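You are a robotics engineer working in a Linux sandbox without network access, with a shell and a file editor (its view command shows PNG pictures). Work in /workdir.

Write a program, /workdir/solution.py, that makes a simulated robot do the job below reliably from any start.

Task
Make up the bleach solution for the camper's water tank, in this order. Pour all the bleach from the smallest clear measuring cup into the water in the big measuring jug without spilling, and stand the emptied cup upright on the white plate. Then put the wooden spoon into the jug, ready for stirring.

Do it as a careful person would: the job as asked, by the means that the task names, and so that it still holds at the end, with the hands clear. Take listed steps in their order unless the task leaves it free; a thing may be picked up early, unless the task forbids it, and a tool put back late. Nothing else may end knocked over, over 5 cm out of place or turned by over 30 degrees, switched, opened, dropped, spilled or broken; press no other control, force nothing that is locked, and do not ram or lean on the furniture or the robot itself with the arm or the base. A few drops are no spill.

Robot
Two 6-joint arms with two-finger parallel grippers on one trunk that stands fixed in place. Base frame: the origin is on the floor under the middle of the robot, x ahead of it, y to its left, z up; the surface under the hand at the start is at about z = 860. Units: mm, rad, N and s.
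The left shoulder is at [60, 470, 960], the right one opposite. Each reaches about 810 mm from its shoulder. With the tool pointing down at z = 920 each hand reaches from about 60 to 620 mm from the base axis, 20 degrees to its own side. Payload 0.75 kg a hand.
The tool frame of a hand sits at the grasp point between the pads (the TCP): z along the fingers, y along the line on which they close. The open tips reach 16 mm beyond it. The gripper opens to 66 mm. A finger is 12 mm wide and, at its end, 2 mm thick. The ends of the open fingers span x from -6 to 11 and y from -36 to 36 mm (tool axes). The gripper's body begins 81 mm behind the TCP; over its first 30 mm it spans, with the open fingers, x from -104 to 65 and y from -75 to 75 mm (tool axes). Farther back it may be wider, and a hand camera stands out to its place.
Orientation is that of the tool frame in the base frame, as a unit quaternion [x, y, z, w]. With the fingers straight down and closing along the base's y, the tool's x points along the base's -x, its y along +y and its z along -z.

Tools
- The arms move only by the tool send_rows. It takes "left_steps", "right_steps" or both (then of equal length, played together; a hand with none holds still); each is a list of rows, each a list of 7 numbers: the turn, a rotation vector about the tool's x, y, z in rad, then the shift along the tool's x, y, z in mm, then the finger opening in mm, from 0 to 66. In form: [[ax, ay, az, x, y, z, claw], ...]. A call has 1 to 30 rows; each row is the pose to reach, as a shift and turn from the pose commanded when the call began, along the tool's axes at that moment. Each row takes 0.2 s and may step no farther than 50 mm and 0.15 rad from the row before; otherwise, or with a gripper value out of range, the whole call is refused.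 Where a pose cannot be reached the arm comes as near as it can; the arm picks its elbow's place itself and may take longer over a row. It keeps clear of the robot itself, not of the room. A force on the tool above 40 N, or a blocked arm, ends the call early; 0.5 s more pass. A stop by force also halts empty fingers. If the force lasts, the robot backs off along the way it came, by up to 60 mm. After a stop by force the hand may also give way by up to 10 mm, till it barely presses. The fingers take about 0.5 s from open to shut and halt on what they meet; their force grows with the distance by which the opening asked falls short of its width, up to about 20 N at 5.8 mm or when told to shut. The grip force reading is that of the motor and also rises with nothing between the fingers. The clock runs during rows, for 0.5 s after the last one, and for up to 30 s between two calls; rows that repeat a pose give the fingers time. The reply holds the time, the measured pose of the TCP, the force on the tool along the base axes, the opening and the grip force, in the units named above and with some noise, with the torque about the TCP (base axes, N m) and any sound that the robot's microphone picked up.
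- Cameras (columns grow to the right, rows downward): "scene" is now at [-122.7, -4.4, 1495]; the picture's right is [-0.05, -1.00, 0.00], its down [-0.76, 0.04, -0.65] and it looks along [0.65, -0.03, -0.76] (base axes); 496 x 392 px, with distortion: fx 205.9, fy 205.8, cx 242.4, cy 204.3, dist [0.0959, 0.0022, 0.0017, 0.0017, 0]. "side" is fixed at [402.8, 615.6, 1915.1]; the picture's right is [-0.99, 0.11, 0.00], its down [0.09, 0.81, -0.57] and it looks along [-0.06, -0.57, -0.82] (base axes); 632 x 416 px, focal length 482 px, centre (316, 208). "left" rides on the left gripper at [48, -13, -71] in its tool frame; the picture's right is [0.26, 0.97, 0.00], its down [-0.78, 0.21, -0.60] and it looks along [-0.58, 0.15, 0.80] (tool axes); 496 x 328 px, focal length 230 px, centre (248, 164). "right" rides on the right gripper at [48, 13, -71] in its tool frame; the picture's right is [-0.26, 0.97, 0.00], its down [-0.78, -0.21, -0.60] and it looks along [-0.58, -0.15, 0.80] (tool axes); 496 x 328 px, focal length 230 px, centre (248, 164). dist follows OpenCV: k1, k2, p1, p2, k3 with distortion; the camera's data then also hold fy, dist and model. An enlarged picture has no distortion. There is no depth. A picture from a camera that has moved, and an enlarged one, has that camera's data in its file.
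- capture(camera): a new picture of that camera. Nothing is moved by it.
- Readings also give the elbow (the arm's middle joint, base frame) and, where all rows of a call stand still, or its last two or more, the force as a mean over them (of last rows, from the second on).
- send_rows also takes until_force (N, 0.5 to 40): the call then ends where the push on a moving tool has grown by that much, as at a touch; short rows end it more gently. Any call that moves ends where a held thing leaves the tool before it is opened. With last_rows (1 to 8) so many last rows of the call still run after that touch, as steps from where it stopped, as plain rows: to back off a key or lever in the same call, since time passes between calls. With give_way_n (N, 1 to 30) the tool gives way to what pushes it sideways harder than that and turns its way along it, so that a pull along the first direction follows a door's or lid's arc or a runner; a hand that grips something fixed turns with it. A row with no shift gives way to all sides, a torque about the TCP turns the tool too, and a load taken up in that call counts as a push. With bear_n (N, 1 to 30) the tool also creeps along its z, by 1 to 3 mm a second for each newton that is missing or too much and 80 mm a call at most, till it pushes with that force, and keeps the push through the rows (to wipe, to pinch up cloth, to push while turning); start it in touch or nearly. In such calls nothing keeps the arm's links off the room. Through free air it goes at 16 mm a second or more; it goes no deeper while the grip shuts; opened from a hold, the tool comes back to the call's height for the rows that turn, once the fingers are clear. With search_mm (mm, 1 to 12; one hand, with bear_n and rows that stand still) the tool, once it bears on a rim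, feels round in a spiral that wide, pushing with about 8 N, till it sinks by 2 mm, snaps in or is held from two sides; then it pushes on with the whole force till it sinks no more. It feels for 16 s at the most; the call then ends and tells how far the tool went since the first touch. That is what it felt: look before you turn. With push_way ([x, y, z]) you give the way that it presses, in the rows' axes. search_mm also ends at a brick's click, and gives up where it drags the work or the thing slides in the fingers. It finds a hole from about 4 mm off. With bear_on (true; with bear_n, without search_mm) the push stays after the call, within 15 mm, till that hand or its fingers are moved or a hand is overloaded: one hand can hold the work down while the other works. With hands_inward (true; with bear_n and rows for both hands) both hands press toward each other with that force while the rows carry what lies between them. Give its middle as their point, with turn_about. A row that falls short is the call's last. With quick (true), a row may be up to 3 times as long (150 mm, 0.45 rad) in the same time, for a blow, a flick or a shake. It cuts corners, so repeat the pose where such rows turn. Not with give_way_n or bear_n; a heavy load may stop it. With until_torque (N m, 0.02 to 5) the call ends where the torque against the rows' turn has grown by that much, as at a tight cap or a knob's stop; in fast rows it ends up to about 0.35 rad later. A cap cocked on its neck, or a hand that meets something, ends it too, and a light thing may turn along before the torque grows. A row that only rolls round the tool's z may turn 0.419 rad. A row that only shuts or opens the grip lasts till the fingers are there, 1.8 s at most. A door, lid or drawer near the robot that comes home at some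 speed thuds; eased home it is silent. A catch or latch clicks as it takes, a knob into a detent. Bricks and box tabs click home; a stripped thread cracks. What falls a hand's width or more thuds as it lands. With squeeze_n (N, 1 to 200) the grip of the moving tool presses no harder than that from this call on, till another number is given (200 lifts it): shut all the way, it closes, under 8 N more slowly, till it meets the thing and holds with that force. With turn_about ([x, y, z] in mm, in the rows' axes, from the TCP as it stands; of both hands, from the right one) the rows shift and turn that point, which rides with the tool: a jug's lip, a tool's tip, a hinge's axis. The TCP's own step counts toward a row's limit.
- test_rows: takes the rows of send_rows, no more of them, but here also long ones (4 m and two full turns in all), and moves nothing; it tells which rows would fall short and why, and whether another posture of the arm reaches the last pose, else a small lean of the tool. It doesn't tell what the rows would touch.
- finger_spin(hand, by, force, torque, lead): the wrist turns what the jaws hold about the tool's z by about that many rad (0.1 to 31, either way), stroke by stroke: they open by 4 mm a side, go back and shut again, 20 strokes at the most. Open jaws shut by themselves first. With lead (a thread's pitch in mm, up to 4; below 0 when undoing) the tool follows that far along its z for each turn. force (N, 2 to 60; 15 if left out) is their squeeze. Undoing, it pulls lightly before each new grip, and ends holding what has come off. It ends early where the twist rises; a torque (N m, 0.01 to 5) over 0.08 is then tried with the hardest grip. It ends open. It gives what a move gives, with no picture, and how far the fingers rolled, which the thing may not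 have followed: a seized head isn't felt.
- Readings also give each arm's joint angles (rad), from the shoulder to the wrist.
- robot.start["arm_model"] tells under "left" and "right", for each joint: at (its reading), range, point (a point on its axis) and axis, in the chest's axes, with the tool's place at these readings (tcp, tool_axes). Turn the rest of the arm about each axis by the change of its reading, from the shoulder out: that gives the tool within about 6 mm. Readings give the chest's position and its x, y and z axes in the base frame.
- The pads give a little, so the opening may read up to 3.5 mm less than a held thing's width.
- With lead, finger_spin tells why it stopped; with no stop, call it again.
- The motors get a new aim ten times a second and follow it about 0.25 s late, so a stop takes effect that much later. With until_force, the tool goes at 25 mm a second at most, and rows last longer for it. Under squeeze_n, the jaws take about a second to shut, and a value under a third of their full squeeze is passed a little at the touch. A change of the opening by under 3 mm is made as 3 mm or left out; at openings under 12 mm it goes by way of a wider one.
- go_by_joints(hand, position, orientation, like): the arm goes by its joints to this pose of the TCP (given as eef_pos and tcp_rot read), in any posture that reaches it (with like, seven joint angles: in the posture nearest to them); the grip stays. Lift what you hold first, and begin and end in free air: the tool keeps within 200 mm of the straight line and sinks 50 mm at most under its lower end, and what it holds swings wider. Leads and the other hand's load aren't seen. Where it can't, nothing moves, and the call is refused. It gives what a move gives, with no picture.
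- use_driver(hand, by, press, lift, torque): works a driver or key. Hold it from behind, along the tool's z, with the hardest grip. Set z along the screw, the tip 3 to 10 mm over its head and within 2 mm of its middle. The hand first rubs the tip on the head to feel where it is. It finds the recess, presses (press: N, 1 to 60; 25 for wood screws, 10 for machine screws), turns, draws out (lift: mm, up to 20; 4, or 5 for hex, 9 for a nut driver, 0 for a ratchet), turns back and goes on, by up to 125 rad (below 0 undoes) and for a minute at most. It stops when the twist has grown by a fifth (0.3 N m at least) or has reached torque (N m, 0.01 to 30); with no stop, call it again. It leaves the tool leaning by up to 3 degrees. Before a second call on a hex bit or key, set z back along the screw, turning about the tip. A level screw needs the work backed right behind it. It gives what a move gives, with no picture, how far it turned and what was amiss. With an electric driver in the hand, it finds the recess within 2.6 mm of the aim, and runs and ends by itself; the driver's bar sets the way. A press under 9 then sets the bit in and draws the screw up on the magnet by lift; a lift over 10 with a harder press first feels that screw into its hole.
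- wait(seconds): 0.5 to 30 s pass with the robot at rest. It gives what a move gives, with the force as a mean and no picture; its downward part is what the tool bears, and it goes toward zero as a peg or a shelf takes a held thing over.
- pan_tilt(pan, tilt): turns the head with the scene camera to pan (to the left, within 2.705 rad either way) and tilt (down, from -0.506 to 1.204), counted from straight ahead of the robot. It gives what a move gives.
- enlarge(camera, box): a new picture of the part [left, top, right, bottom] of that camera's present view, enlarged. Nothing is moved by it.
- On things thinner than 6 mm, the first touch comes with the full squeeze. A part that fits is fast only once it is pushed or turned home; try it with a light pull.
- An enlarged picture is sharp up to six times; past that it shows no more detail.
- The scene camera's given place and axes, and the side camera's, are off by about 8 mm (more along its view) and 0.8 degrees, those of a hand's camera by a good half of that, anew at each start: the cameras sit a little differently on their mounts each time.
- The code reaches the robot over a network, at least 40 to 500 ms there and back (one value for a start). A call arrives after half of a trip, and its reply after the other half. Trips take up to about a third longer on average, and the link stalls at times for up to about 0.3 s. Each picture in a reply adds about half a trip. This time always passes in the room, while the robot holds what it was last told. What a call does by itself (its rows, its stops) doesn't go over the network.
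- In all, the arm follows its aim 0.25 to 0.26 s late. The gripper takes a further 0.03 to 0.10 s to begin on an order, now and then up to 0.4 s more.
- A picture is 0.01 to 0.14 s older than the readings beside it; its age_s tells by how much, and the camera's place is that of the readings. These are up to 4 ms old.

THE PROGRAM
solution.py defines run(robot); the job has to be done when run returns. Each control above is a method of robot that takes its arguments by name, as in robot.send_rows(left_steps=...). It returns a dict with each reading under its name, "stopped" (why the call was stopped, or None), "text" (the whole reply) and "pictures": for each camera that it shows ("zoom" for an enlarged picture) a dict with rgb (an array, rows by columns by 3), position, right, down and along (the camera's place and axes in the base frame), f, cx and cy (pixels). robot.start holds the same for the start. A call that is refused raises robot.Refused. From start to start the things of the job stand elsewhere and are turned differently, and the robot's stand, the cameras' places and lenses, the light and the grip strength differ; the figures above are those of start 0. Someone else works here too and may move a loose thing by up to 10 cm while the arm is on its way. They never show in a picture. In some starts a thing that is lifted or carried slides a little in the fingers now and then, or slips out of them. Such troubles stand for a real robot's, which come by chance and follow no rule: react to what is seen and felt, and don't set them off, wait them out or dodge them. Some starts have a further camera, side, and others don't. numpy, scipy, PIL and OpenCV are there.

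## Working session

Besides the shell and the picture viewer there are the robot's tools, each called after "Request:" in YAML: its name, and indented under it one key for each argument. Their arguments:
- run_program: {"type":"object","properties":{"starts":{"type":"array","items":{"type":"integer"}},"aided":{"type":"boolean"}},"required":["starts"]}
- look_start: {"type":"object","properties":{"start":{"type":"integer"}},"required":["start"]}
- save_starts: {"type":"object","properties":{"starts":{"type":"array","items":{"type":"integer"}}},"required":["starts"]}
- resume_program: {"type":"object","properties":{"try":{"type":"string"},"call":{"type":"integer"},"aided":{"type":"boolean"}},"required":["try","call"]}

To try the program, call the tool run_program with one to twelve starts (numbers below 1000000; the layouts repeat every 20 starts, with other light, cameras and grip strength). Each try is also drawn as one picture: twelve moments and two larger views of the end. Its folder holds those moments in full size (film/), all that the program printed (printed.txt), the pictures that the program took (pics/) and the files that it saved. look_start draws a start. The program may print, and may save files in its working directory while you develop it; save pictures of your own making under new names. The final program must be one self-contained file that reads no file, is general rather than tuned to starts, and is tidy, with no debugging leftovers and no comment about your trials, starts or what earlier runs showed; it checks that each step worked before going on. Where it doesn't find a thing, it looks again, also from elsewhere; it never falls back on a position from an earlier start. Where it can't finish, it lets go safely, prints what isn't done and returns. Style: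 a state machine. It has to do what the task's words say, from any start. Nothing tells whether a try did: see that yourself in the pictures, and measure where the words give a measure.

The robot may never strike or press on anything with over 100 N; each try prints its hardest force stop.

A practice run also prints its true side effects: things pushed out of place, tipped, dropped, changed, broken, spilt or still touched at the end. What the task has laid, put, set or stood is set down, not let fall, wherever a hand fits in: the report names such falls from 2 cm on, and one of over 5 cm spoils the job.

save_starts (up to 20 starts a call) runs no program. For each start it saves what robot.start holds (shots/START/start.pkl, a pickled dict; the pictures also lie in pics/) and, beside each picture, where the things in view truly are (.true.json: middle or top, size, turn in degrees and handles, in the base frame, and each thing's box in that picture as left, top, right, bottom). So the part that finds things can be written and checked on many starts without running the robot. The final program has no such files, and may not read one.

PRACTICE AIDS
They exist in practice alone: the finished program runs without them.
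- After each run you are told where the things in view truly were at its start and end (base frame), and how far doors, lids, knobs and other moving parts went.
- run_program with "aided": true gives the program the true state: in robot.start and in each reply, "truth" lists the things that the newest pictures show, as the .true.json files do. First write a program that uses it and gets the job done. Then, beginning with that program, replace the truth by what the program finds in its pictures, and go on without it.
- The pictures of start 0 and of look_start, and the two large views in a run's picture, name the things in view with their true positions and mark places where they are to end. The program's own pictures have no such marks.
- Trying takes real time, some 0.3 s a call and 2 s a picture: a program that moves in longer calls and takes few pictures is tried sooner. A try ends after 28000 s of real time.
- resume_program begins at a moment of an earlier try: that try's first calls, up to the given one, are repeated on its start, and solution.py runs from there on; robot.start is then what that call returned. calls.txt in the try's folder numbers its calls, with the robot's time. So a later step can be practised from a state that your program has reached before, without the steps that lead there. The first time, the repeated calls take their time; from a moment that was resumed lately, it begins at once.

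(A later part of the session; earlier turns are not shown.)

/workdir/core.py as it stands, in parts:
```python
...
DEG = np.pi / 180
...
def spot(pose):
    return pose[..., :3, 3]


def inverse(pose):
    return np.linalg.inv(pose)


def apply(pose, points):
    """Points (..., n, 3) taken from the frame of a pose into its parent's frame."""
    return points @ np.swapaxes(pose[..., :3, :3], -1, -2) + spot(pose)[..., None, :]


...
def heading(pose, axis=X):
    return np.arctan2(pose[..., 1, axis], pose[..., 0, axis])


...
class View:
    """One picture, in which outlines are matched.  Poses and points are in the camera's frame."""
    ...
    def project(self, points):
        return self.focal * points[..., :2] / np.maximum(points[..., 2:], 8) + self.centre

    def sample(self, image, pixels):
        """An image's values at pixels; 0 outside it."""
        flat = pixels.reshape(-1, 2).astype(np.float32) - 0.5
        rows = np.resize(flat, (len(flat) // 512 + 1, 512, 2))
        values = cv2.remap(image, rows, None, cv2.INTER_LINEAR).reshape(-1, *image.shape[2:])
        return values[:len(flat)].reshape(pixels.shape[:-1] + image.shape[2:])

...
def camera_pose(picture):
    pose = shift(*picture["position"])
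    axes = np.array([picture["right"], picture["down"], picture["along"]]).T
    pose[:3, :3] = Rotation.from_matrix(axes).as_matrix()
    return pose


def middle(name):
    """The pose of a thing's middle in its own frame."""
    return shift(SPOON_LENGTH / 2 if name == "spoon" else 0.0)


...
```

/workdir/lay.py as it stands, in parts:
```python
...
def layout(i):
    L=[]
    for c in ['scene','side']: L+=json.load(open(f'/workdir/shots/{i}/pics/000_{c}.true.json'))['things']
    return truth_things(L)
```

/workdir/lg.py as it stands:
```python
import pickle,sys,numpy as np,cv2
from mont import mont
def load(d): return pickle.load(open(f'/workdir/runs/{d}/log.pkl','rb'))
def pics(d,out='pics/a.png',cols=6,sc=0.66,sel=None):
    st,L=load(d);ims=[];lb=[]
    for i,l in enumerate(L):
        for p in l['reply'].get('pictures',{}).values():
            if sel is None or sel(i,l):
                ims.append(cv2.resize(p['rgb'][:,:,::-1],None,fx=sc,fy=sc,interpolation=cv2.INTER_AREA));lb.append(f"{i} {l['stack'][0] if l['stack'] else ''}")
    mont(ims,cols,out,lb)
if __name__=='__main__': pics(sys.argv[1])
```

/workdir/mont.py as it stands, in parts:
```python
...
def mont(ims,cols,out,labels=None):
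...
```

```bash
cd /workdir && cat src/30_plan.py
```

```text
# ---------------------------------------------------------------------------- planning
# Every planner lists many ways to do its step and gives the one that costs least.

# Upright cylinders (x, y, radius, height) that enclose each thing, in its own frame.
BULK = {
    "cup": [(0, 0, CUP.rim, CUP.height)],
    "jug": [(0, 0, JUG.rim, JUG.height), (-58, 0, 15, JUG.height),
            (72, 0, 14, 140), (89, 0, 14, 138)],
    "plate": [(0, 0, PLATE_RADIUS, PLATE_RIM)],
    "spoon": [(42, 0, 36, 16)] + [(x, 0, 12, 12) for x in range(95, 300, 20)],
}
# Balls (x, y, z, radius) that enclose a carried thing, in its own frame.
LOAD = {
    "cup": np.array([(radius * np.cos(a), radius * np.sin(a), z, 2.0)
                     for radius, z in [(CUP.foot, 0), (24, 31), (CUP.rim, CUP.height)]
                     for a in np.arange(8) * np.pi / 4]),
    "spoon": np.array([(22, 0, 8, 22), (55, 0, 8, 25)] + [(x, 0, 6, 8) for x in range(100, 300, 48)], float),
}
CUP_GRIP_HEIGHT = 39.0
CARRY_Z = COUNTER_Z + JUG.height + 22           # of a carried thing's lowest point
POUR_TILT = 116 * DEG
STANDOFFS = (115.0, 50.0)                       # from which a thing is looked at before a grip
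SPOON_GAP = 44.0                                # the opening round the handle
SPOON_BALANCE = 125.0                           # from the tip of the bowl
SPOON_SLOPE = 69 * DEG                          # at which it is stood in the jug


def obstacles(things, but=()):
    """Cylinders (x, y, radius, top) in the base frame round the things that stand about."""
    found = [(*apply(pose, np.array([[x, y, 0.0]]))[0, :2], radius, spot(pose)[Z] + height)
             for name, pose in things.items() if name not in but
             for x, y, radius, height in BULK[name]]
    return np.array(found).reshape(-1, 4)


def clearance(centres, radii, cylinders):
    """The least room between balls (..., n, 3) and cylinders."""
    room = np.full(centres.shape[:-2], np.inf)
    for x, y, radius, top in cylinders:
        aside = np.hypot(centres[..., X] - x, centres[..., Y] - y) - radius
        above = centres[..., Z] - top
        outside = np.hypot(np.maximum(aside, 0), np.maximum(above, 0))
        room = np.minimum(room, (outside + np.minimum(np.maximum(aside, above), 0) - radii).min(-1))
    return room


def tightness(room):
    return np.where(room > 3, 0.04 * np.maximum(28 - room, 0) ** 2, np.inf)


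def path_cost(arm, paths, gap, cylinders, depth, load=None):
    """The cost of joint paths (n, steps, 6).

    `load` is a carried thing's name and its pose in the tool frame.  Bottles and other things
    stand at the back of the counter, so the arm should stay high or this side of x = `depth`.
    """
    cost = arm.strain(paths)
    live = np.flatnonzero(np.isfinite(cost))
    centres, radii = arm.balls(paths[live], gap)
    floor = np.where(centres[..., X] - radii < 200, COUNTER_Z + 60, COUNTER_Z)
    room = np.minimum(clearance(centres, radii, cylinders),
                      (centres[..., Z] - radii - floor)[..., 6:].min(-1))
    back = np.minimum(centres[..., X] + radii - depth, COUNTER_Z + 220 - centres[..., Z] + radii).max(-1)
    if load is not None:
        name, hold = load
        hold = np.broadcast_to(hold, cost.shape + (4, 4))[live, None]
        centres = apply(arm.forward(paths[live]) @ hold, LOAD[name][:, :3])
        room = np.minimum(room, clearance(centres, LOAD[name][:, 3], cylinders))
        back = np.maximum(back, (centres[..., X] - depth - 40).max(-1))
    cost[live] += tightness(room.min(-1)) + 0.15 * np.maximum(back.max(-1), 0)
    return cost


def cheapest(cost, what):
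    if not np.isfinite(cost).any():
        raise Setback(f"there is no clear way to {what}")
    return int(np.argmin(cost))


def joint_line(start, end, count=14):
    return start[..., None, :] + span(count)[:, None] * (end - start)[..., None, :]


def backed(tool, distance):
    return tool @ shift(z=-np.asarray(distance))


def cup_grip(azimuth, pitch):
    """The tool's pose in the cup's frame."""
    return shift(z=CUP_GRIP_HEIGHT) @ aimed(azimuth, pitch)


def plan_cup_grip(arm, things):
    """The azimuth and pitch from which to take the cup, so that it can be poured and set down."""
    x, y, z = spot(things["cup"])
    pitches = DEG * np.array([30, 35, 41, 48])
    later = []
    for pitch in pitches:
        hold = inverse(cup_grip(0.0, pitch))
        later.append(pour_ways(arm, things, hold)[1].min() + set_down_ways(arm, things, hold)[1].min())
    azimuth, which = options(arm.bearing((x, y)) + DEG * np.arange(-80, 81, 5), range(len(pitches)))
    grips = (shift(x, y, z) @ cup_grip(azimuth, pitches[which]))[:, None]
    around = obstacles(things, but=["cup"])
    approach = arm.solve(backed(grips, STANDOFFS[0] * span(6)))
    lift = arm.solve(shift(z=(CARRY_Z - z) * span(8)) @ grips)
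    cost = (path_cost(arm, approach, OPEN, around, x + 70) + np.array(later)[which]
            + path_cost(arm, lift, 50.0, around, x + 70) / 2)
    best = cheapest(cost, "take the cup")
    return azimuth[best], pitches[which[best]]


def pour_ways(arm, things, hold):
    """Joint paths that tip the held cup over the jug, and their costs.

    The hand rolls about its own axis and flattens a little.  The cup's lip stays over the
    jug's mouth, as low as the cup and the gripper allow.
    """
    centre = spot(things["jug"])
    bearing = arm.bearing(centre)
    aside, way, last_pitch, short = (value[:, None] for value in options(
        DEG * np.arange(-45, 61, 7.5), [-1, 1], DEG * np.array([4, 12, 20, 27]), [0, 11, 22]))
    up = hold[:3, Z]
    first_pitch, first_roll = np.arcsin(-up[Z]), np.arctan2(up[Y], -up[X])
    full = (np.cos(POUR_TILT) - np.sin(first_pitch) * np.sin(last_pitch)) / (np.cos(first_pitch) * np.cos(last_pitch))
    part = 0.01 + 0.99 * span(18)
    pitch = first_pitch + (last_pitch - first_pitch) * np.minimum(1.6 * part, 1)
    tools = aimed(bearing + aside, pitch, first_roll + way * part * np.arccos(np.maximum(full, -1)))
    cups = tools @ hold
    downhill = np.arctan2(-cups[..., 2, Y], -cups[..., 2, X])
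    downhill[:, 0] = downhill[:, 1]
    lips = spot(cups @ turn(Z, downhill) @ shift(CUP.rim, 0, CUP.height))
    flow = heading(cups, Z)
    flow[:, 0] = flow[:, 1]
    behind = 10 * np.cos(np.minimum(lean(cups), np.pi / 2) - 0.5)
    target = np.stack(np.broadcast_arrays(centre[X] - short * np.cos(bearing) - behind * np.cos(flow),
                                          centre[Y] - short * np.sin(bearing) - behind * np.sin(flow),
                                          centre[Z] + JUG.height), -1)
    tools[..., :3, 3] = target - lips
    hand = hand_balls(50.0)
    centres = np.concatenate([apply(tools, hand[:, :3]), apply(tools @ hold, LOAD["cup"][:, :3])], -2)
    radii = np.append(hand[:, 3], LOAD["cup"][:, 3]) + 18
    rise = np.zeros(tools.shape[:2])
    for x, y, radius, top in obstacles({"jug": things["jug"]}):
        outside = np.maximum(np.hypot(centres[..., X] - x, centres[..., Y] - y) - radius, 0)
        need = top + np.sqrt(np.maximum(radii**2 - outside**2, 0)) - centres[..., Z]
        rise = np.maximum(rise, np.where(outside < radii, need, 0).max(-1))
    rise = np.maximum(rise, uniform_filter1d(maximum_filter1d(rise, 2, axis=1), 3, axis=1))
    paths = arm.solve(shift(z=rise) @ tools)
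    cost = (path_cost(arm, paths, 50.0, obstacles(things, but=["cup", "jug"]), centre[X] + 90)
            + 0.02 * short[:, 0] ** 2 + 0.3 * rise[:, 4:].mean(1) + np.where(full[:, 0] < -0.97, np.inf, 0))
    return paths, cost


def set_down_ways(arm, things, hold):
    """Tool poses that stand the held cup on the middle of the plate, and their costs."""
    x, y, z = spot(things["plate"])
    azimuth = arm.bearing((x, y)) + DEG * np.arange(-70, 71, 5)
    tools = shift(x, y, z + PLATE_FLOOR) @ turn(Z, azimuth - heading(inverse(hold), Z)) @ inverse(hold)
    around = obstacles(things, but=["cup", "plate"])
    descent = arm.solve(shift(z=(CARRY_Z - z) * span(8)) @ tools[:, None])
    retreat = arm.solve(backed(tools[:, None], 90 * span(4)))
    cost = (path_cost(arm, descent, 50.0, around, x + 70) + path_cost(arm, retreat, OPEN, around, x + 70)
            + 2 * np.abs(azimuth - arm.bearing((x, y))))
    return tools, cost


def spoon_grip(along, slant, flip):
    """The tool's pose in the spoon's frame: tips at the counter, either side of the handle."""
    height = FINGER_REACH * np.cos(slant) + 6 * np.abs(np.sin(slant))
    return shift(along + (height - HANDLE_RADIUS) * np.tan(slant), 0, height) @ aimed(0.0, np.pi / 2 + slant, flip)


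def spoon_in_jug(jug, azimuth, roll):
    """The spoon's pose with its tip on the jug's floor and its handle close to the rim."""
    return (shift(*spot(jug)) @ turn(Z, azimuth) @ shift(-10, 0, JUG_FLOOR + 4)
            @ turn(Y, -SPOON_SLOPE) @ turn(X, roll) @ shift(z=-HANDLE_RADIUS))


def dip_ways(arm, things, holds):
    """Joint paths that lower the spoon into the jug, for each hold and each way to lean it."""
    which, azimuth, roll = options(range(len(holds)), DEG * np.arange(0, 360, 24), DEG * np.arange(0, 360, 24))
    tools = spoon_in_jug(things["jug"], azimuth, roll) @ inverse(holds)[which]
    rise = CARRY_Z - COUNTER_Z - JUG_FLOOR
    descent = arm.solve(shift(z=rise * span(4)[::-1]) @ tools[:, None])
    retreat = arm.solve(backed(tools[:, None], 60 * span(2)))
    cost = path_cost(arm, np.concatenate([descent, retreat], 1), SPOON_GAP,
                     obstacles(things, but=["spoon"]), spot(things["jug"])[X] + 120)
    return which, azimuth, roll, descent[:, 0], cost


def carry_spoon_cost(arm, things, starts, ends, holds):
    """The cost of swinging the spoon by the joints from over the counter to over the jug."""
    paths = joint_line(starts, ends)
    depth = max(spot(things["jug"])[X], spot(things.get("spoon", things["jug"]))[X]) + 120
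    cost = path_cost(arm, paths, 12.0, obstacles(things, but=["spoon"]), depth, ("spoon", holds))
    lowest = apply(arm.forward(paths) @ holds[:, None], LOAD["spoon"][:, :3])[..., Z].min((-1, -2))
    return cost + tightness(lowest - COUNTER_Z - 40) + np.nansum(np.abs(ends - starts), -1)


def spoon_grip_ways(arm, things, places):
    """Grips at those places along the handle, the joints after lifting, and their costs."""
    along, slant, flip = options(places, DEG * np.array([-42, -30, -15, 0, 15, 30]), [0, np.pi])
    grips = spoon_grip(along, slant, flip)
    tools = (things["spoon"] @ grips)[:, None]
    around = obstacles(things, but=["spoon"])
    depth = spot(things["spoon"] @ shift(np.mean(places)))[X] + 100
    lift = arm.solve(shift(z=np.append(0, 40 + 180 * span(5))) @ tools)
    cost = (path_cost(arm, arm.solve(backed(tools, STANDOFFS[0] * span(4))), SPOON_GAP, around, depth)
            + path_cost(arm, lift[:, :2], SPOON_GAP, around, depth) + 0.08 * (along - places[0]) + 12 * slant**2)
    return grips, lift, cost


def plan_spoon_grip(arm, things):
    """The grip, in the spoon's frame, from which it can be stood in the jug, and its cost."""
    grips, lift, cost = spoon_grip_ways(arm, things, [205, 235, 268])
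    cost += path_cost(arm, lift, SPOON_GAP, obstacles(things, but=["spoon"]), np.inf) / 2
    live = np.flatnonzero(np.isfinite(cost))
    if not len(live):
        return None, np.inf
    which, _, _, tops, dips = dip_ways(arm, things, inverse(grips[live]))
    which = live[which]
    total = cost[which] + dips
    few = np.argsort(total + np.abs(tops - lift[which, -1]).sum(-1))[:300]
    total = total[few] + carry_spoon_cost(arm, things, lift[which[few], -1], tops[few], inverse(grips[which[few]]))
    return grips[which[few[np.argmin(total)]]], total.min()


def spoon_moves(arm, things, holds, goals):
    """Joint paths that carry the spoon low over the counter to goal poses, and their costs."""
    start = things["spoon"] @ shift(SPOON_BALANCE)
    goals = (goals @ shift(SPOON_BALANCE))[:, None]
    part = span(10)
    swing = np.angle(np.exp(1j * (heading(goals) - heading(start))))
    places = spot(start) + part[:, None] * (spot(goals) - spot(start))
    spoons = standing(places[..., X], places[..., Y], heading(start) + part * swing) @ shift(-SPOON_BALANCE, 0, 35)
    paths = arm.solve(spoons @ inverse(holds)[:, None])
    depth = apply(things["spoon"], LOAD["spoon"][:, :3])[:, X].max() - 30
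    cost = path_cost(arm, paths, SPOON_GAP, obstacles(things, but=["spoon"]), depth, ("spoon", holds))
    return paths, cost + 3 * np.abs(swing[:, 0]) + 0.03 * norm(spot(goals[:, 0]) - spot(start))


def plan_spoon_fetch(arm, things, is_bare):
    """A grip and a new place on the counter for a spoon that lies too awkwardly to be used."""
    grips, _, cost = spoon_grip_ways(arm, things, [105, 135, 165, 200, 240])
    cheapest(cost, "take the spoon")
    live = np.argsort(cost)[:min(8, np.isfinite(cost).sum())]
    x, y, _ = spot(things["spoon"] @ shift(SPOON_BALANCE))
    dx, dy, yaw = options(np.arange(-200, 41, 40), np.arange(-120, 161, 40), DEG * np.arange(0, 360, 30))
    goals = standing(x + dx, y + dy, yaw) @ shift(-SPOON_BALANCE)
    goals = goals[is_bare(goals)]
    which, goal = options(live, np.arange(len(goals)))
    total = cost[which] + spoon_moves(arm, things, inverse(grips[which]), goals[goal])[1]
    best, least, tried = None, np.inf, set()
    for index in np.argsort(total):
        if total[index] + 8 >= least or len(tried) == 60:
            break
        if goal[index] not in tried:
            tried.add(goal[index])
            whole = total[index] + plan_spoon_grip(arm, {**things, "spoon": goals[goal[index]]})[1]
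            if whole < least:
                best, least = index, whole
    if best is None:
        raise Setback("there is no bare place to which the spoon can be fetched")
    return grips[which[best]], goals[goal[best]]


def plan_travel(arm, things, goal):
    """A joint path for the empty hand to a tool pose, over the things where they are in the way."""
    def raised(tool):
        inward = (arm.shoulder - spot(tool)) * [1, 1, 0]
        rise, pull = options([0, 70, 140, 220], [0, 0.12, 0.25])
        steps = span(5)[:, None] * (np.outer(pull, inward) + np.outer(rise, [0, 0, 1]))[:, None]
        return arm.solve(shift(*np.moveaxis(steps, -1, 0)) @ tool)

    out, back = raised(arm.tool), raised(goal)[:, ::-1]
    first, last = options(np.arange(len(out)), np.arange(len(back)))
    paths = np.concatenate([out[first], joint_line(out[first, -1], back[last, 0]), back[last]], 1)
    cost = (path_cost(arm, paths[:, 3:], arm.claw, obstacles(things), spot(goal)[X] + 120)
            + 0.01 * norm(np.diff(spot(arm.forward(paths)), axis=1)).sum(1))
    return paths[cheapest(np.nan_to_num(cost, nan=np.inf, posinf=np.inf), "move the hand")]


def plan_viewpoint(arm, things, target, attempt):
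    """A tool pose high above the things from which the hand's camera sees a point."""
    aside, pitch, height = options(DEG * np.arange(-60, 61, 15), DEG * np.array([55, 65, 75, 85]), [230, 270])
    tools = aimed(arm.bearing(target) + aside, pitch)
    gaze = tools[:, :3, :3] @ [-0.08, 0, 1]
    tools[:, :3, 3] = target + gaze * (height / gaze[:, Z])[:, None]
    wish = DEG * [0, 45, -45][attempt % 3]
    cost = (path_cost(arm, arm.solve(tools)[:, None], OPEN, obstacles(things) + [0, 0, 30, 30], target[X] + 70)
            + 4 * np.abs(aside - wish) + 6 * np.abs(pitch - 72 * DEG) + 0.01 * height)
    return tools[cheapest(cost, "look from above")]
```

```bash
cd /workdir && cat src/40_job.py dev_tail.py
```

```text
# ---------------------------------------------------------------------------- the job

class Job:
    """The state machine: each state is a method that does one step and returns the next state."""

    def __init__(self, robot):
        self.robot = robot
        self.right, self.left = Arm(robot, "right"), Arm(robot, "left")
        self.sight = Sight(robot, [self.right, self.left])
        self.things = self.sight.things
        self.hold = None

    def run(self):
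        state = self.prepare
        while state:
            state = state()

    def park_pose(self, arm):
        return shift(arm.shoulder[X] + 240, arm.shoulder[Y], COUNTER_Z + 320) @ aimed(0.0, np.pi / 2)

    def travel(self, arm, tool):
        arm.move(plan_travel(arm, self.things, tool), speed=220)

    def prepare(self):
        for arm in (self.right, self.left):
            arm.swing(arm.solve(self.park_pose(arm)))
        self.sight.turn_head(0.0, 0.75)
        self.sight.survey()
        return self.take_cup

    def take_cup(self):
        arm = self.right
        self.travel(arm, plan_viewpoint(arm, self.things, spot(self.things["cup"]), 0))
        self.sight.look(["cup", "jug", "plate"], arm)
        azimuth, pitch = plan_cup_grip(arm, self.things)
        grip = lambda: shift(*spot(self.things["cup"])) @ cup_grip(azimuth, pitch)
        self.travel(arm, backed(grip(), STANDOFFS[0]))
        self.sight.look(["cup", "jug"], arm)
        arm.slide(backed(grip(), STANDOFFS[1]), speed=100)
        self.sight.look(["cup"], arm)
        arm.slide(grip(), speed=60, within=2.5)
        self.sight.look(["cup"], arm)
        arm.grip(SHUT)
        self.hold = inverse(arm.tool) @ shift(*spot(self.things.pop("cup"))) @ turn(Z, azimuth)
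        self.sight.look_held("cup", arm, self.hold)
        return self.pour

    def pour(self):
        arm = self.right
        arm.slide(shift(z=CARRY_Z + 5 - spot(arm.tool @ self.hold)[Z]) @ arm.tool, speed=100)
        self.sight.look(["jug"])
        paths, cost = pour_ways(arm, self.things, self.hold)
        path = paths[cheapest(cost, "pour")]
        arm.slide(arm.forward(path[0]), speed=120, within=5)
        self.sight.look(["jug"])
        self.sight.look_held("cup", arm, self.hold)
        for part in np.array_split(path[1:], 3):
            arm.move(part, speed=100)
            self.sight.look_held("cup", arm, self.hold)
        self.robot.wait(seconds=2.0)
        arm.move(path[::-1], speed=200)
        return self.set_cup

    def set_cup(self):
        arm = self.right
        self.sight.look(["plate"])
        tools, cost = set_down_ways(arm, self.things, self.hold)
        tool = tools[cheapest(cost, "set the cup down")]
        arm.slide(shift(z=CARRY_Z - COUNTER_Z) @ tool)
        arm.slide(shift(z=35) @ tool)
        self.sight.look(["plate"])
        self.sight.look_held("cup", arm, self.hold)
        arm.slide(shift(z=-3) @ tool, speed=50, learn=False)
        self.sight.look_held("cup", arm, self.hold)
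        arm.grip(OPEN)
        self.things["cup"] = tool @ self.hold
        arm.slide(backed(arm.tool, 90), speed=100)
        self.sight.look(["cup"], arm)
        self.travel(arm, plan_viewpoint(arm, self.things, spot(self.things["cup"]), 0))
        self.sight.look(["cup", "plate"], arm)
        self.travel(arm, self.park_pose(arm))
        self.sight.look(["cup", "plate"])
        return self.take_spoon

    def take_spoon(self):
        arm = self.left
        self.travel(arm, plan_viewpoint(arm, self.things, spot(self.things["spoon"] @ shift(150)), 0))
        self.sight.look(["spoon", "jug"], arm)
        grip, cost = plan_spoon_grip(arm, self.things)
        self.goal = None
        if cost > 45:
            grip, self.goal = plan_spoon_fetch(arm, self.things, self.sight.is_bare)
        arm.claw = SPOON_GAP
        self.travel(arm, backed(self.things["spoon"] @ grip, STANDOFFS[0]))
        self.sight.look(["spoon"], arm)
        arm.slide(backed(self.things["spoon"] @ grip, STANDOFFS[1]), speed=100)
        self.sight.look(["spoon"], arm)
        arm.slide(shift(z=-4) @ self.things["spoon"] @ grip, speed=50, learn=False)
        self.sight.look(["spoon"], arm)
        arm.grip(SHUT)
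        self.hold = inverse(grip)
        return self.dip_spoon if self.goal is None else self.fetch_spoon

    def fetch_spoon(self):
        arm = self.left
        paths, cost = spoon_moves(arm, self.things, self.hold[None], self.goal[None])
        arm.move(paths[0], speed=120)
        arm.slide(self.goal @ inverse(self.hold), speed=50, learn=False)
        arm.grip(SPOON_GAP)
        self.things["spoon"] = self.goal
        arm.slide(backed(arm.tool, 60))
        return self.take_spoon

    def dip_spoon(self):
        arm = self.left
        arm.slide(shift(z=220) @ arm.tool)
        self.sight.look_held("spoon", arm, self.hold)
        _, azimuth, roll, tops, cost = dip_ways(arm, self.things, self.hold[None])
        cost += carry_spoon_cost(arm, self.things, arm.joints, tops, np.broadcast_to(self.hold, cost.shape + (4, 4)))
        best = cheapest(cost, "bring the spoon over the jug")
        arm.move(joint_line(arm.joints, tops[best]), speed=180)
        self.sight.look(["jug"])
        self.sight.look_held("spoon", arm, self.hold)
        tool = spoon_in_jug(self.things["jug"], azimuth[best], roll[best]) @ inverse(self.hold)
        arm.slide(shift(z=CARRY_Z - COUNTER_Z - JUG_FLOOR) @ tool, within=4)
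        arm.slide(tool, speed=80, learn=False)
        self.sight.look_held("spoon", arm, self.hold)
        arm.grip(SPOON_GAP)
        arm.slide(backed(arm.tool, 60), speed=80)
        self.things.pop("spoon")
        self.travel(arm, self.park_pose(arm))
        self.sight.look(["jug"])
        return None


def run(robot):
    Job(robot).run()

# ---- development only
import pickle, traceback, sys, time
NM={'small measuring cup':'cup','measuring jug':'jug','side plate':'plate','wooden spoon':'spoon'}
class Rec:
    def __init__(s,robot):
        s._r=robot;s.start=robot.start;s.Refused=robot.Refused;s.log=[];s.truth={};s.note='';s.see(robot.start);s.job=None
    def see(s,r):
        for t in r.get('truth',[]):
            if t['name'] in NM: s.truth[NM[t['name']]]=t
    def __getattr__(s,n):
        f=getattr(s._r,n)
        def g(**k):
            fr=sys._getframe(1);st=[]
            while fr: st.append(fr.f_code.co_name);fr=fr.f_back
            r=f(**k);s.see(r)
            J=s.job
            s.log.append(dict(call=n,args=k,reply=r,stack=st[:st.index('run')][::-1] if 'run' in st else st,note=s.note,
               hold=None if J is None or J.hold is None else J.hold.copy(),things=None if J is None else dict(J.things),
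               readings=None if J is None else {a.hand:a.reading.copy() for a in (J.right,J.left)},
               offsets=None if J is None else {a.hand:a.offset.copy() for a in (J.right,J.left)},truth=dict(s.truth)))
            return r
        return g
def truth_pose(n,t):
    P=shift(t['centre'][0],t['centre'][1],t['foot_top_z'][0])@turn(Z,np.radians(t.get('yaw',0)))
    if n=='jug': P=P@shift(-14.5)
    if n=='spoon': P=P@turn(Z,np.pi)@shift(-149.5)
    return P
def ball(P,r): return (P[:,None]+r*np.vstack([np.eye(3),-np.eye(3)])).reshape(-1,3)
def corners(n,pose,m):
    return np.vstack([ball(apply(pose,np.array([[x,y,0],[x,y,h]],float)),r*0+m)+d for x,y,r,h in BULK[n] for d in ([r,0,0],[-r,0,0],[0,r,0],[0,-r,0])])
class AidedSight(Sight):
    def upd(s,names):
        for n in names:
            if n in s.robot.truth and 'foot_top_z' in s.robot.truth[n]: s.things[n]=truth_pose(n,s.robot.truth[n])
    def survey(s):
        s.robot.note='survey'
        for y0,y1 in((-560,130),(-130,560)):
            s.picture(None,np.array([[x,y,z] for x in(230,760) for y in(y0,y1) for z in(860,900)],float))
        s.upd(BULK)
    def look(s,names,arm=None):
        s.robot.note=('look',names,arm and arm.hand)
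        P=np.vstack([corners(n,s.things[n],70) for n in names])
        s.picture(None,P)
        if arm: s.picture(arm,np.vstack([P,apply(arm.tool,np.array([[0,-50,0],[0,50,0.]]))]))
        s.upd(names)
    def look_held(s,name,arm,hold):
        s.robot.note=('held',name,arm.hand)
        P=corners(name,arm.tool@hold,50)
        s.picture(None,P);s.picture(arm,P)
    def is_bare(s,goals):
        P=apply(goals,LOAD['spoon'][:,:3]);x0=min(spot(s.things['jug'])[0],spot(s.things['plate'])[0])-40
        return (P[...,0].min(1)>x0)&(P[...,0].max(1)<x0+170)
AIDED_SIGHT=True
def run(robot):
    global Sight
    rec=Rec(robot)
    if AIDED_SIGHT: Sight=AidedSight
    t0=time.process_time()
    try:
        rec.job=Job(rec);rec.job.run()
    except Exception: print(traceback.format_exc()[-700:])
    print('cpu %.0f s'%(time.process_time()-t0))
    pickle.dump((robot.start,rec.log),open('log.pkl','wb'))
```

View /workdir/start0/pics/000_scene.png

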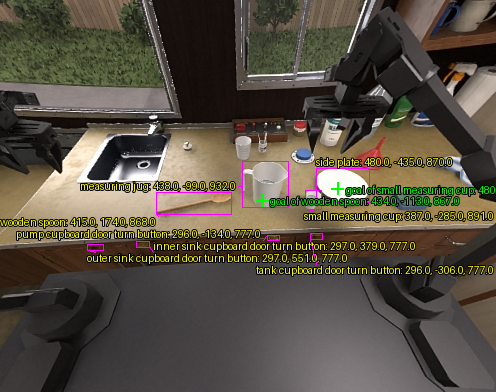

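```bash
cd /workdir && ls; ls runs runs/005_start2 runs/005_start2/film | head -60; cat rp.py; cat lay.py; cat t4.py; cat mont.py
```

```text
build.sh
c1.py
core.py
dev_tail.py
dv.py
f1.py
f2.py
kin.py
lay.py
lg.py
mont.py
pics
pk.py
rows.pkl
rp.py
runs
shots
show.py
solution.py
src
st.py
st2.py
st3.py
start0
sv.py
t1.py
t2.py
t3.py
t4.py
tr.py
runs:
002_start0
003_start0
003_start1
003_start2
003_start3
004_start0
004_start1
005_start2
005_start3
005_start4
005_start5
005_start6
005_start7
005_start8
005_start9

runs/005_start2:
calls.txt
film
film.png
log.pkl
pics
printed.txt
solution.py

runs/005_start2/film:
00_0s.png
01_3s.png
02_16s.png
03_21s.png
04_28s.png
05_36s.png
06_51s.png
07_56s.png
08_64s.png
09_69s.png
10_83s.png
11_87s.png
# replay logged pictures through Sight
import sys,time
from lg import *
from lay import *
np.set_printoptions(suppress=True,linewidth=200,precision=0)
def tpose(n,t):
    P=shift(t['centre'][0],t['centre'][1],t['foot_top_z'][0])@turn(Z,np.radians(t.get('yaw',0)))
    if n=='jug': P=P@shift(-14.5)
    if n=='spoon': P=P@turn(Z,np.pi)@shift(-149.5)
    return P
def draw(im,v,name,pose,col):
    px,n,sh,seen=v.trace(apply(pose,outline(name,spot(inverse(pose)))))
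    for u,s in zip(px.reshape(-1,2),seen.ravel()):
        if np.abs(u).max()<2000: cv2.circle(im,tuple(np.round(u-.5).astype(int)),1,col if s else (120,60,0),-1 if s else 0)
def fr(r): return '%.2f/%.0f'%(r.matched/(r.seen+1e-9),r.seen)
def replay(d,verbose=True,out=None):
    st,L=load(d)
    class F: start=st
    A={h:Arm(F,h) for h in('right','left')};S=Sight(F,list(A.values()));ims=[];lb=[];ns=0;rows=[]
    for i,l in enumerate(L):
        r=l['reply']
        if 'right_joint angles' in r:
            for a in A.values(): a.read(r)
        if l['call']=='send_rows' and l['stack'][-2]=='grip' :
            h=list(l['args'])[0].split('_')[0];n='cup' if h=='right' else 'spoon';claw=list(l['args'].values())[0][0][6]
            if claw==0 and A[h].gap>5: S.take(n,A[h],inverse(A[h].tool)@S.pose(n))
            elif claw>0 and S.anchors[n][0]:
                P=S.pose(n)
                if l['stack'][0]=='dip_spoon': del S.anchors[n]
                else: S.put(n,shift(*spot(P)[:2],860+6*(n=='cup'))@turn(Z,heading(P)))
        if l['call']!='enlarge': continue
        p=r['pictures']['zoom'];arm=A.get(l['args']['camera']);note=l['note']
        if note=='survey':
            names,reg=[(['plate','jug','cup'],(230,760,-560,130)),(['jug','spoon'],(230,760,-130,560))][ns];ns+=1
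        else:
            names=note[1] if note[0]=='look' else [note[1]]
            if note[0]=='held' and not arm: continue
            if note[0]=='held' and note[1]=='cup' and l['stack'][0]=='pour': names=names+['jug']
        im=p['rgb'][:,:,::-1].copy();v=S.prepare(p,arm)
        for n in names:
            t0=time.time()
            if note=='survey': res=S.search(p,arm,[n],reg)[n]
            elif n in S.anchors: res=S.find(v,p,arm,n,*S.guesses(n))
            else: continue
            D=S.debug;e=''
            if n in S.anchors:
                t=l['truth'].get(n);P=S.things.get(n,S.pose(n))
                if S.anchors[n][0]:
                    e='true-est %s hold %s'%(np.array(t['centre'])-spot(P@(shift(z=31) if n=='cup' else shift(149.5,0,8))),spot(S.hold(n)@(shift(z=39) if n=='cup' else shift(205,0,6))))+' tilt %.0f/%s'%(lean(P)/DEG,t.get('tilt'))
                elif t and 'foot_top_z' in t:
                    T=tpose(n,t);e='err %s'%(spot(P@middle(n))-spot(T@middle(n)))+((' m%.0f'%(S.yaw_votes.max()-S.yaw_votes[np.cos(S.yaws-heading(P))<.85].max()) if n=='jug' else '')+' yaw %.0f'%(np.angle(np.exp(1j*(heading(P)-heading(T))))/DEG) if n in('jug','spoon') else '')
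                C=inverse(S.eye(arm,p,S.state));draw(im,D['view'],n,C@P,(0,0,255) if res in(SEEN,MOVED) else (255,0,255))
                if n=='jug' and res in(SEEN,MOVED): D['view'].hide_behind([]);draw(im,D['view'],'jug handle',C@P,(0,160,0))
            k=D['known'];rows.append((d,i,n,l['args']['camera'],res,k and k.rating,[m.rating for m in D['matches']],S.surprise,e,[n in S.anchors and norm(spot(m.pose@middle(n))-spot(inverse(S.eye(arm,p,S.state))@S.pose(n)@middle(n))) for m in D['matches']]))
            if verbose: print(i,l['args']['camera'][0],n,res,'k '+fr(k.rating) if k else '',' '.join(fr(m.rating) for m in D['matches']),'chi',np.round(S.surprise),e)
        ims.append(cv2.resize(im,None,fx=.8,fy=.8,interpolation=cv2.INTER_AREA));lb.append(i)
    rows.append((d,0,'fing','x','',None,[],0,str([round(float(np.sqrt(np.trace(S.covariance[S.block(h),S.block(h)]))),1) for h in A]),[]))
    if verbose: print((S.state/[1,1,1,DEG,DEG,DEG])[:3].round(1).tolist(),(S.state[3:5]/DEG).round(1).tolist())
    if out: mont(ims[:25],5,out,lb);mont(ims[25:50] or ims[:1],5,out.replace('.png','2.png'),lb[25:] or None)
    return rows
if __name__=='__main__': replay(sys.argv[1],out='pics/a.png')
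import pickle, json, numpy as np
from core import *
NM={'small measuring cup':'cup','measuring jug':'jug','side plate':'plate','wooden spoon':'spoon'}
def truth_things(L):
    o={}
    for t in L:
        n=NM.get(t['name'])
        if not n or 'yaw' not in t: continue
        P=standing(t['centre'][0],t['centre'][1],np.radians(t['yaw']))
        if n=='jug': P=P@shift(-14.5)
        if n=='spoon': P=P@turn(Z,np.pi)@shift(-149.5)
        o[n]=P
    return o
class Fake:
    def __init__(s,i): s.start=pickle.load(open(f'/workdir/shots/{i}/start.pkl','rb'))
def layout(i):
    L=[]
    for c in ['scene','side']: L+=json.load(open(f'/workdir/shots/{i}/pics/000_{c}.true.json'))['things']
    return truth_things(L)
from lay import *
import time
np.set_printoptions(suppress=True,linewidth=200,precision=2)
for i in range(20):
    f=Fake(i);R=Arm(f,'right');Lf=Arm(f,'left');T=layout(i);t1=time.time();T['cup']=T['plate']
    g,c=plan_spoon_grip(Lf,T);s=f'{i} {c:.0f}'
    def bare(goals):
        P=apply(goals,LOAD['spoon'][:,:3]);x0=min(spot(T['jug'])[0],spot(T['plate'])[0])-40
        return (P[...,0].min(1)>x0)&(P[...,0].max(1)<x0+170)
    if c>45:
        g,goal=plan_spoon_fetch(Lf,T,bare);s+=f' fetch to {spot(goal)} {heading(goal)/DEG:.0f}'
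    s+=f" | spoon {spot(g)[0]:.0f} slant {np.arcsin(-g[0,2])/DEG:.0f} flip {int(g[1,1]<0)}"
    for n,a in(('cup',R),('spoon',Lf)): plan_travel(a,T,plan_viewpoint(a,T,spot(layout(i)[n]),0))
    print(s,f'{time.time()-t1:.1f}s')
import sys, cv2, numpy as np
def mont(ims,cols,out,labels=None):
    h=max(i.shape[0] for i in ims); w=max(i.shape[1] for i in ims)
    rows=-(-len(ims)//cols)
    M=np.zeros((rows*h,cols*w,3),np.uint8)
    for k,i in enumerate(ims):
        if i.ndim==2: i=np.dstack([i]*3)
        r,c=divmod(k,cols); M[r*h:r*h+i.shape[0],c*w:c*w+i.shape[1]]=i
        if labels: cv2.putText(M,str(labels[k]),(c*w+4,r*h+16),0,0.55,(0,255,255),1)
    cv2.imwrite(out,M)
if __name__=='__main__':
    fs=sys.argv[3:]
    mont([cv2.imread(f) for f in fs],int(sys.argv[2]),sys.argv[1],[f.split('/')[-1][:-4] for f in fs])
```

View /workdir/runs/005_start2/film.png

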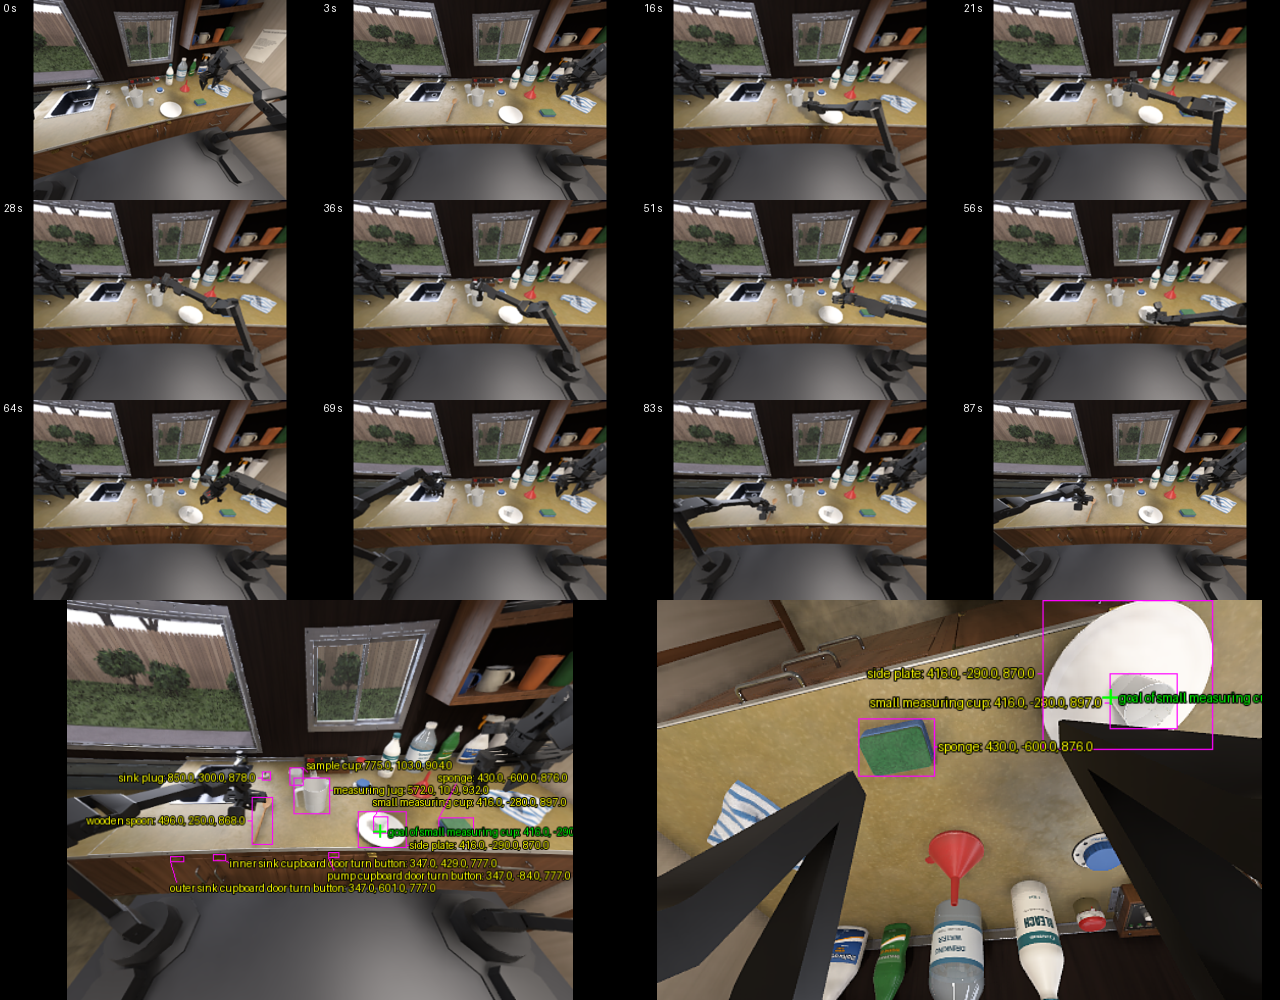

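```bash
cd /workdir && cat lg.py pk.py; export OMP_NUM_THREADS=1; python t4.py; python - <<'E'
from lay import *
np.set_printoptions(suppress=True,linewidth=200,precision=0)
for i in range(20):
    T=layout(i); print(i,{n:(spot(p@middle(n))[:2].round().tolist(),round(heading(p)/DEG)) for n,p in T.items()})
E
```

```text
import pickle,sys,numpy as np,cv2
from mont import mont
def load(d): return pickle.load(open(f'/workdir/runs/{d}/log.pkl','rb'))
def pics(d,out='pics/a.png',cols=6,sc=0.66,sel=None):
    st,L=load(d);ims=[];lb=[]
    for i,l in enumerate(L):
        for p in l['reply'].get('pictures',{}).values():
            if sel is None or sel(i,l):
                ims.append(cv2.resize(p['rgb'][:,:,::-1],None,fx=sc,fy=sc,interpolation=cv2.INTER_AREA));lb.append(f"{i} {l['stack'][0] if l['stack'] else ''}")
    mont(ims,cols,out,lb)
if __name__=='__main__': pics(sys.argv[1])
# python3 pk.py run:idx ... -> raw pictures plus tone maps
from rp import *
ims=[];lb=[];cache={}
for a in sys.argv[1:]:
    d,i=a.split(':')
    if d not in cache: cache={d:load(d)}
    p=cache[d][1][int(i)]['reply']['pictures']['zoom'];v=View(p);t=cv2.GaussianBlur(v.tones,(0,0),1.2)
    ims.append(p['rgb'][:,:,::-1].copy());lb.append(a)
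    ims.append(np.clip(100+300*t[...,1],0,255).astype(np.uint8));lb.append('')
mont(ims,4,'pics/a.png',lb)
0 4 | spoon 205 slant -0 flip 1 0.1s
1 6 | spoon 208 slant 15 flip 1 0.1s
2 6 | spoon 208 slant 15 flip 0 0.1s
3 9 | spoon 205 slant -0 flip 0 0.2s
4 7 | spoon 211 slant 30 flip 1 0.1s
5 inf fetch to [532.45 126.57 860.  ] 90 | spoon 102 slant -15 flip 0 1.5s
6 10 | spoon 205 slant -0 flip 0 0.2s
7 8 | spoon 205 slant -0 flip 0 0.1s
8 5 | spoon 205 slant -0 flip 1 0.2s
9 inf fetch to [539.59 256.86 860.  ] 90 | spoon 99 slant -30 flip 0 0.2s
10 6 | spoon 205 slant -0 flip 1 0.1s
11 6 | spoon 208 slant 15 flip 0 0.1s
12 6 | spoon 208 slant 15 flip 0 0.1s
13 7 | spoon 205 slant -0 flip 1 0.1s
14 6 | spoon 205 slant -0 flip 1 0.2s
15 64 fetch to [493.13  39.49 860.  ] 90 | spoon 105 slant -0 flip 0 0.1s
16 6 | spoon 205 slant -0 flip 1 0.1s
17 inf fetch to [480.5  472.63 860.  ] -90 | spoon 102 slant -15 flip 0 0.5s
18 8 | spoon 238 slant 15 flip 1 0.1s
19 13 | spoon 202 slant -15 flip 0 0.1s
0 {'cup': ([387.0, -285.0], -151), 'jug': ([434.0, -113.0], 75), 'plate': ([480.0, -435.0], -90), 'spoon': ([415.0, 174.0], 104)}
1 {'cup': ([506.0, -199.0], 95), 'jug': ([590.0, 32.0], 173), 'plate': ([579.0, -362.0], 165), 'spoon': ([500.0, 317.0], 131)}
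2 {'cup': ([543.0, -135.0], -172), 'jug': ([576.0, -4.0], 108), 'plate': ([416.0, -290.0], -98), 'spoon': ([500.0, 244.0], 175)}
3 {'cup': ([447.0, -65.0], 60), 'jug': ([455.0, 107.0], -70), 'plate': ([341.0, -347.0], 36), 'spoon': ([370.0, 293.0], -7)}
4 {'cup': ([620.0, -90.0], -117), 'jug': ([496.0, 102.0], 102), 'plate': ([608.0, -350.0], 93), 'spoon': ([577.0, 300.0], 161)}
5 {'cup': ([617.0, -84.0], 139), 'jug': ([471.0, 16.0], -87), 'plate': ([543.0, -343.0], 47), 'spoon': ([635.0, 242.0], -23)}
6 {'cup': ([380.0, -86.0], 93), 'jug': ([420.0, 25.0], 6), 'plate': ([458.0, -368.0], -116), 'spoon': ([346.0, 227.0], -21)}
7 {'cup': ([451.0, -83.0], -94), 'jug': ([488.0, 110.0], 114), 'plate': ([428.0, -267.0], 55), 'spoon': ([489.0, 332.0], -158)}
8 {'cup': ([552.0, -15.0], 2), 'jug': ([411.0, 88.0], -115), 'plate': ([488.0, -352.0], -164), 'spoon': ([530.0, 373.0], -124)}
9 {'cup': ([571.0, -12.0], 83), 'jug': ([550.0, 100.0], 0), 'plate': ([566.0, -334.0], 103), 'spoon': ([524.0, 224.0], 5)}
10 {'cup': ([559.0, -24.0], 4), 'jug': ([550.0, 100.0], 0), 'plate': ([530.0, -259.0], -4), 'spoon': ([450.0, 325.0], -98)}
11 {'cup': ([520.0, -84.0], 123), 'jug': ([462.0, 63.0], 179), 'plate': ([495.0, -400.0], -154), 'spoon': ([458.0, 278.0], -160)}
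12 {'cup': ([446.0, -179.0], 137), 'jug': ([452.0, 29.0], -136), 'plate': ([433.0, -391.0], 176), 'spoon': ([434.0, 204.0], -175)}
13 {'cup': ([524.0, -196.0], -99), 'jug': ([463.0, -69.0], -9), 'plate': ([433.0, -408.0], 82), 'spoon': ([389.0, 178.0], -107)}
14 {'cup': ([418.0, -25.0], 87), 'jug': ([530.0, 123.0], -17), 'plate': ([477.0, -299.0], -173), 'spoon': ([420.0, 371.0], 92)}
15 {'cup': ([497.0, -206.0], -1), 'jug': ([529.0, -46.0], -53), 'plate': ([499.0, -359.0], -97), 'spoon': ([477.0, 170.0], 13)}
16 {'cup': ([484.0, -94.0], 59), 'jug': ([550.0, 58.0], -160), 'plate': ([462.0, -374.0], 150), 'spoon': ([453.0, 307.0], 99)}
17 {'cup': ([579.0, -156.0], 56), 'jug': ([566.0, -21.0], -170), 'plate': ([503.0, -377.0], -137), 'spoon': ([532.0, 206.0], -62)}
18 {'cup': ([477.0, -124.0], 169), 'jug': ([449.0, 65.0], -74), 'plate': ([426.0, -307.0], 173), 'spoon': ([522.0, 277.0], 166)}
19 {'cup': ([366.0, -33.0], -2), 'jug': ([503.0, -19.0], -9), 'plate': ([397.0, -284.0], -80), 'spoon': ([409.0, 156.0], 0)}
```

```bash
cd /workdir && export OMP_NUM_THREADS=1 && cat > tb.py <<'E'
from rp import *
from scipy.ndimage import label, distance_transform_edt
ims=[]
for d in ['004_start0','004_start1']+[f'005_start{i}' for i in range(2,10)]:
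    st,L=load(d)
    l=[l for l in L if l['call']=='enlarge'][1];p=l['reply']['pictures']['zoom'];v=View(p)
    x,y=np.meshgrid(np.arange(230,760,4.),np.arange(-130,560,4.),indexing='ij')
    px=v.project(apply(inverse(camera_pose(p)),np.stack([x,y,860+0*x],-1)))
    rgb=v.sample(p['rgb'],px);t=v.sample(v.tones,px)
    t=cv2.GaussianBlur(t,(0,0),1.5)
    g=np.sqrt(sum(a**2 for a in np.gradient(t,axis=(0,1))).sum(-1))
    f=lambda a:cv2.resize(np.ascontiguousarray(a[::-1,::-1]),None,fx=1.7,fy=1.7,interpolation=cv2.INTER_NEAREST)
    ims+=[f(rgb[:,:,::-1]),f(np.clip(g*5000,0,255).astype(np.uint8))]
mont(ims,4,'pics/a.png')
print([k for k in L[-1]['truth']['cup']], L[-1]['truth']['cup'], L[-1]['truth']['jug'])
print([l['reply']['text'] for l in L if l['reply'].get('stopped')][0][:900])
E
python tb.py
```

```text
['name', 'centre', 'size', 'yaw', 'tilt', 'foot_top_z'] {'name': 'small measuring cup', 'centre': [558.0, -328.0, 897.0], 'size': [54.0, 53.0, 62.0], 'yaw': 61.0, 'tilt': 0, 'foot_top_z': [866.0, 928.0]} {'name': 'measuring jug', 'centre': [565.0, 100.0, 932.0], 'size': [173.0, 120.0, 145.0], 'yaw': 0.0, 'tilt': 0, 'foot_top_z': [860.0, 1005.0], 'handles': [[645.0, 100.0, 940.0]]}
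time_s: 127.1
left_eef_pos: [532.0, 394.7, 1058.5]
left_tcp_rot: [0.676, 0.725, -0.086, 0.1]
left_wrist_force: [10.7, -0.2, 6.9]
left_torque: [0.11, 0.27, -0.05]
left_finger_gap: 0.0
left_grip_force: 25.6
left_joint angles: [0.051, 0.389, 0.0, 1.059, 0.262, 1.648, -1.424]
left_elbow: [228.9, 461.0, 1215.2]
right_eef_pos: [293.1, -470.7, 1181.7]
right_tcp_rot: [0.003, 1.0, 0.0, 0.004]
right_wrist_force: [2.8, 0.3, 4.4]
right_torque: [-0.04, 0.28, -0.01]
right_finger_gap: 65.9
right_grip_force: 0.1
right_joint angles: [-0.002, -0.339, 0.0, 1.503, 0.0, 1.972, 0.005]
right_elbow: [15.9, -470.1, 1262.9]
left joints allow a turn about the tool's z of: [1.571, -4.363]
chest position: [-0.3, 0.1, 960.1]
chest axes: [[1.0, 0.0, 0.0], [0.0, 1.0, 0.0], [0.0, 0.0, 1.0]]
head pan, tilt: [0.0, 0.75]
stopped in row 8 (left hand): the held thing left the tool; the commanded pose is now the measured one
```

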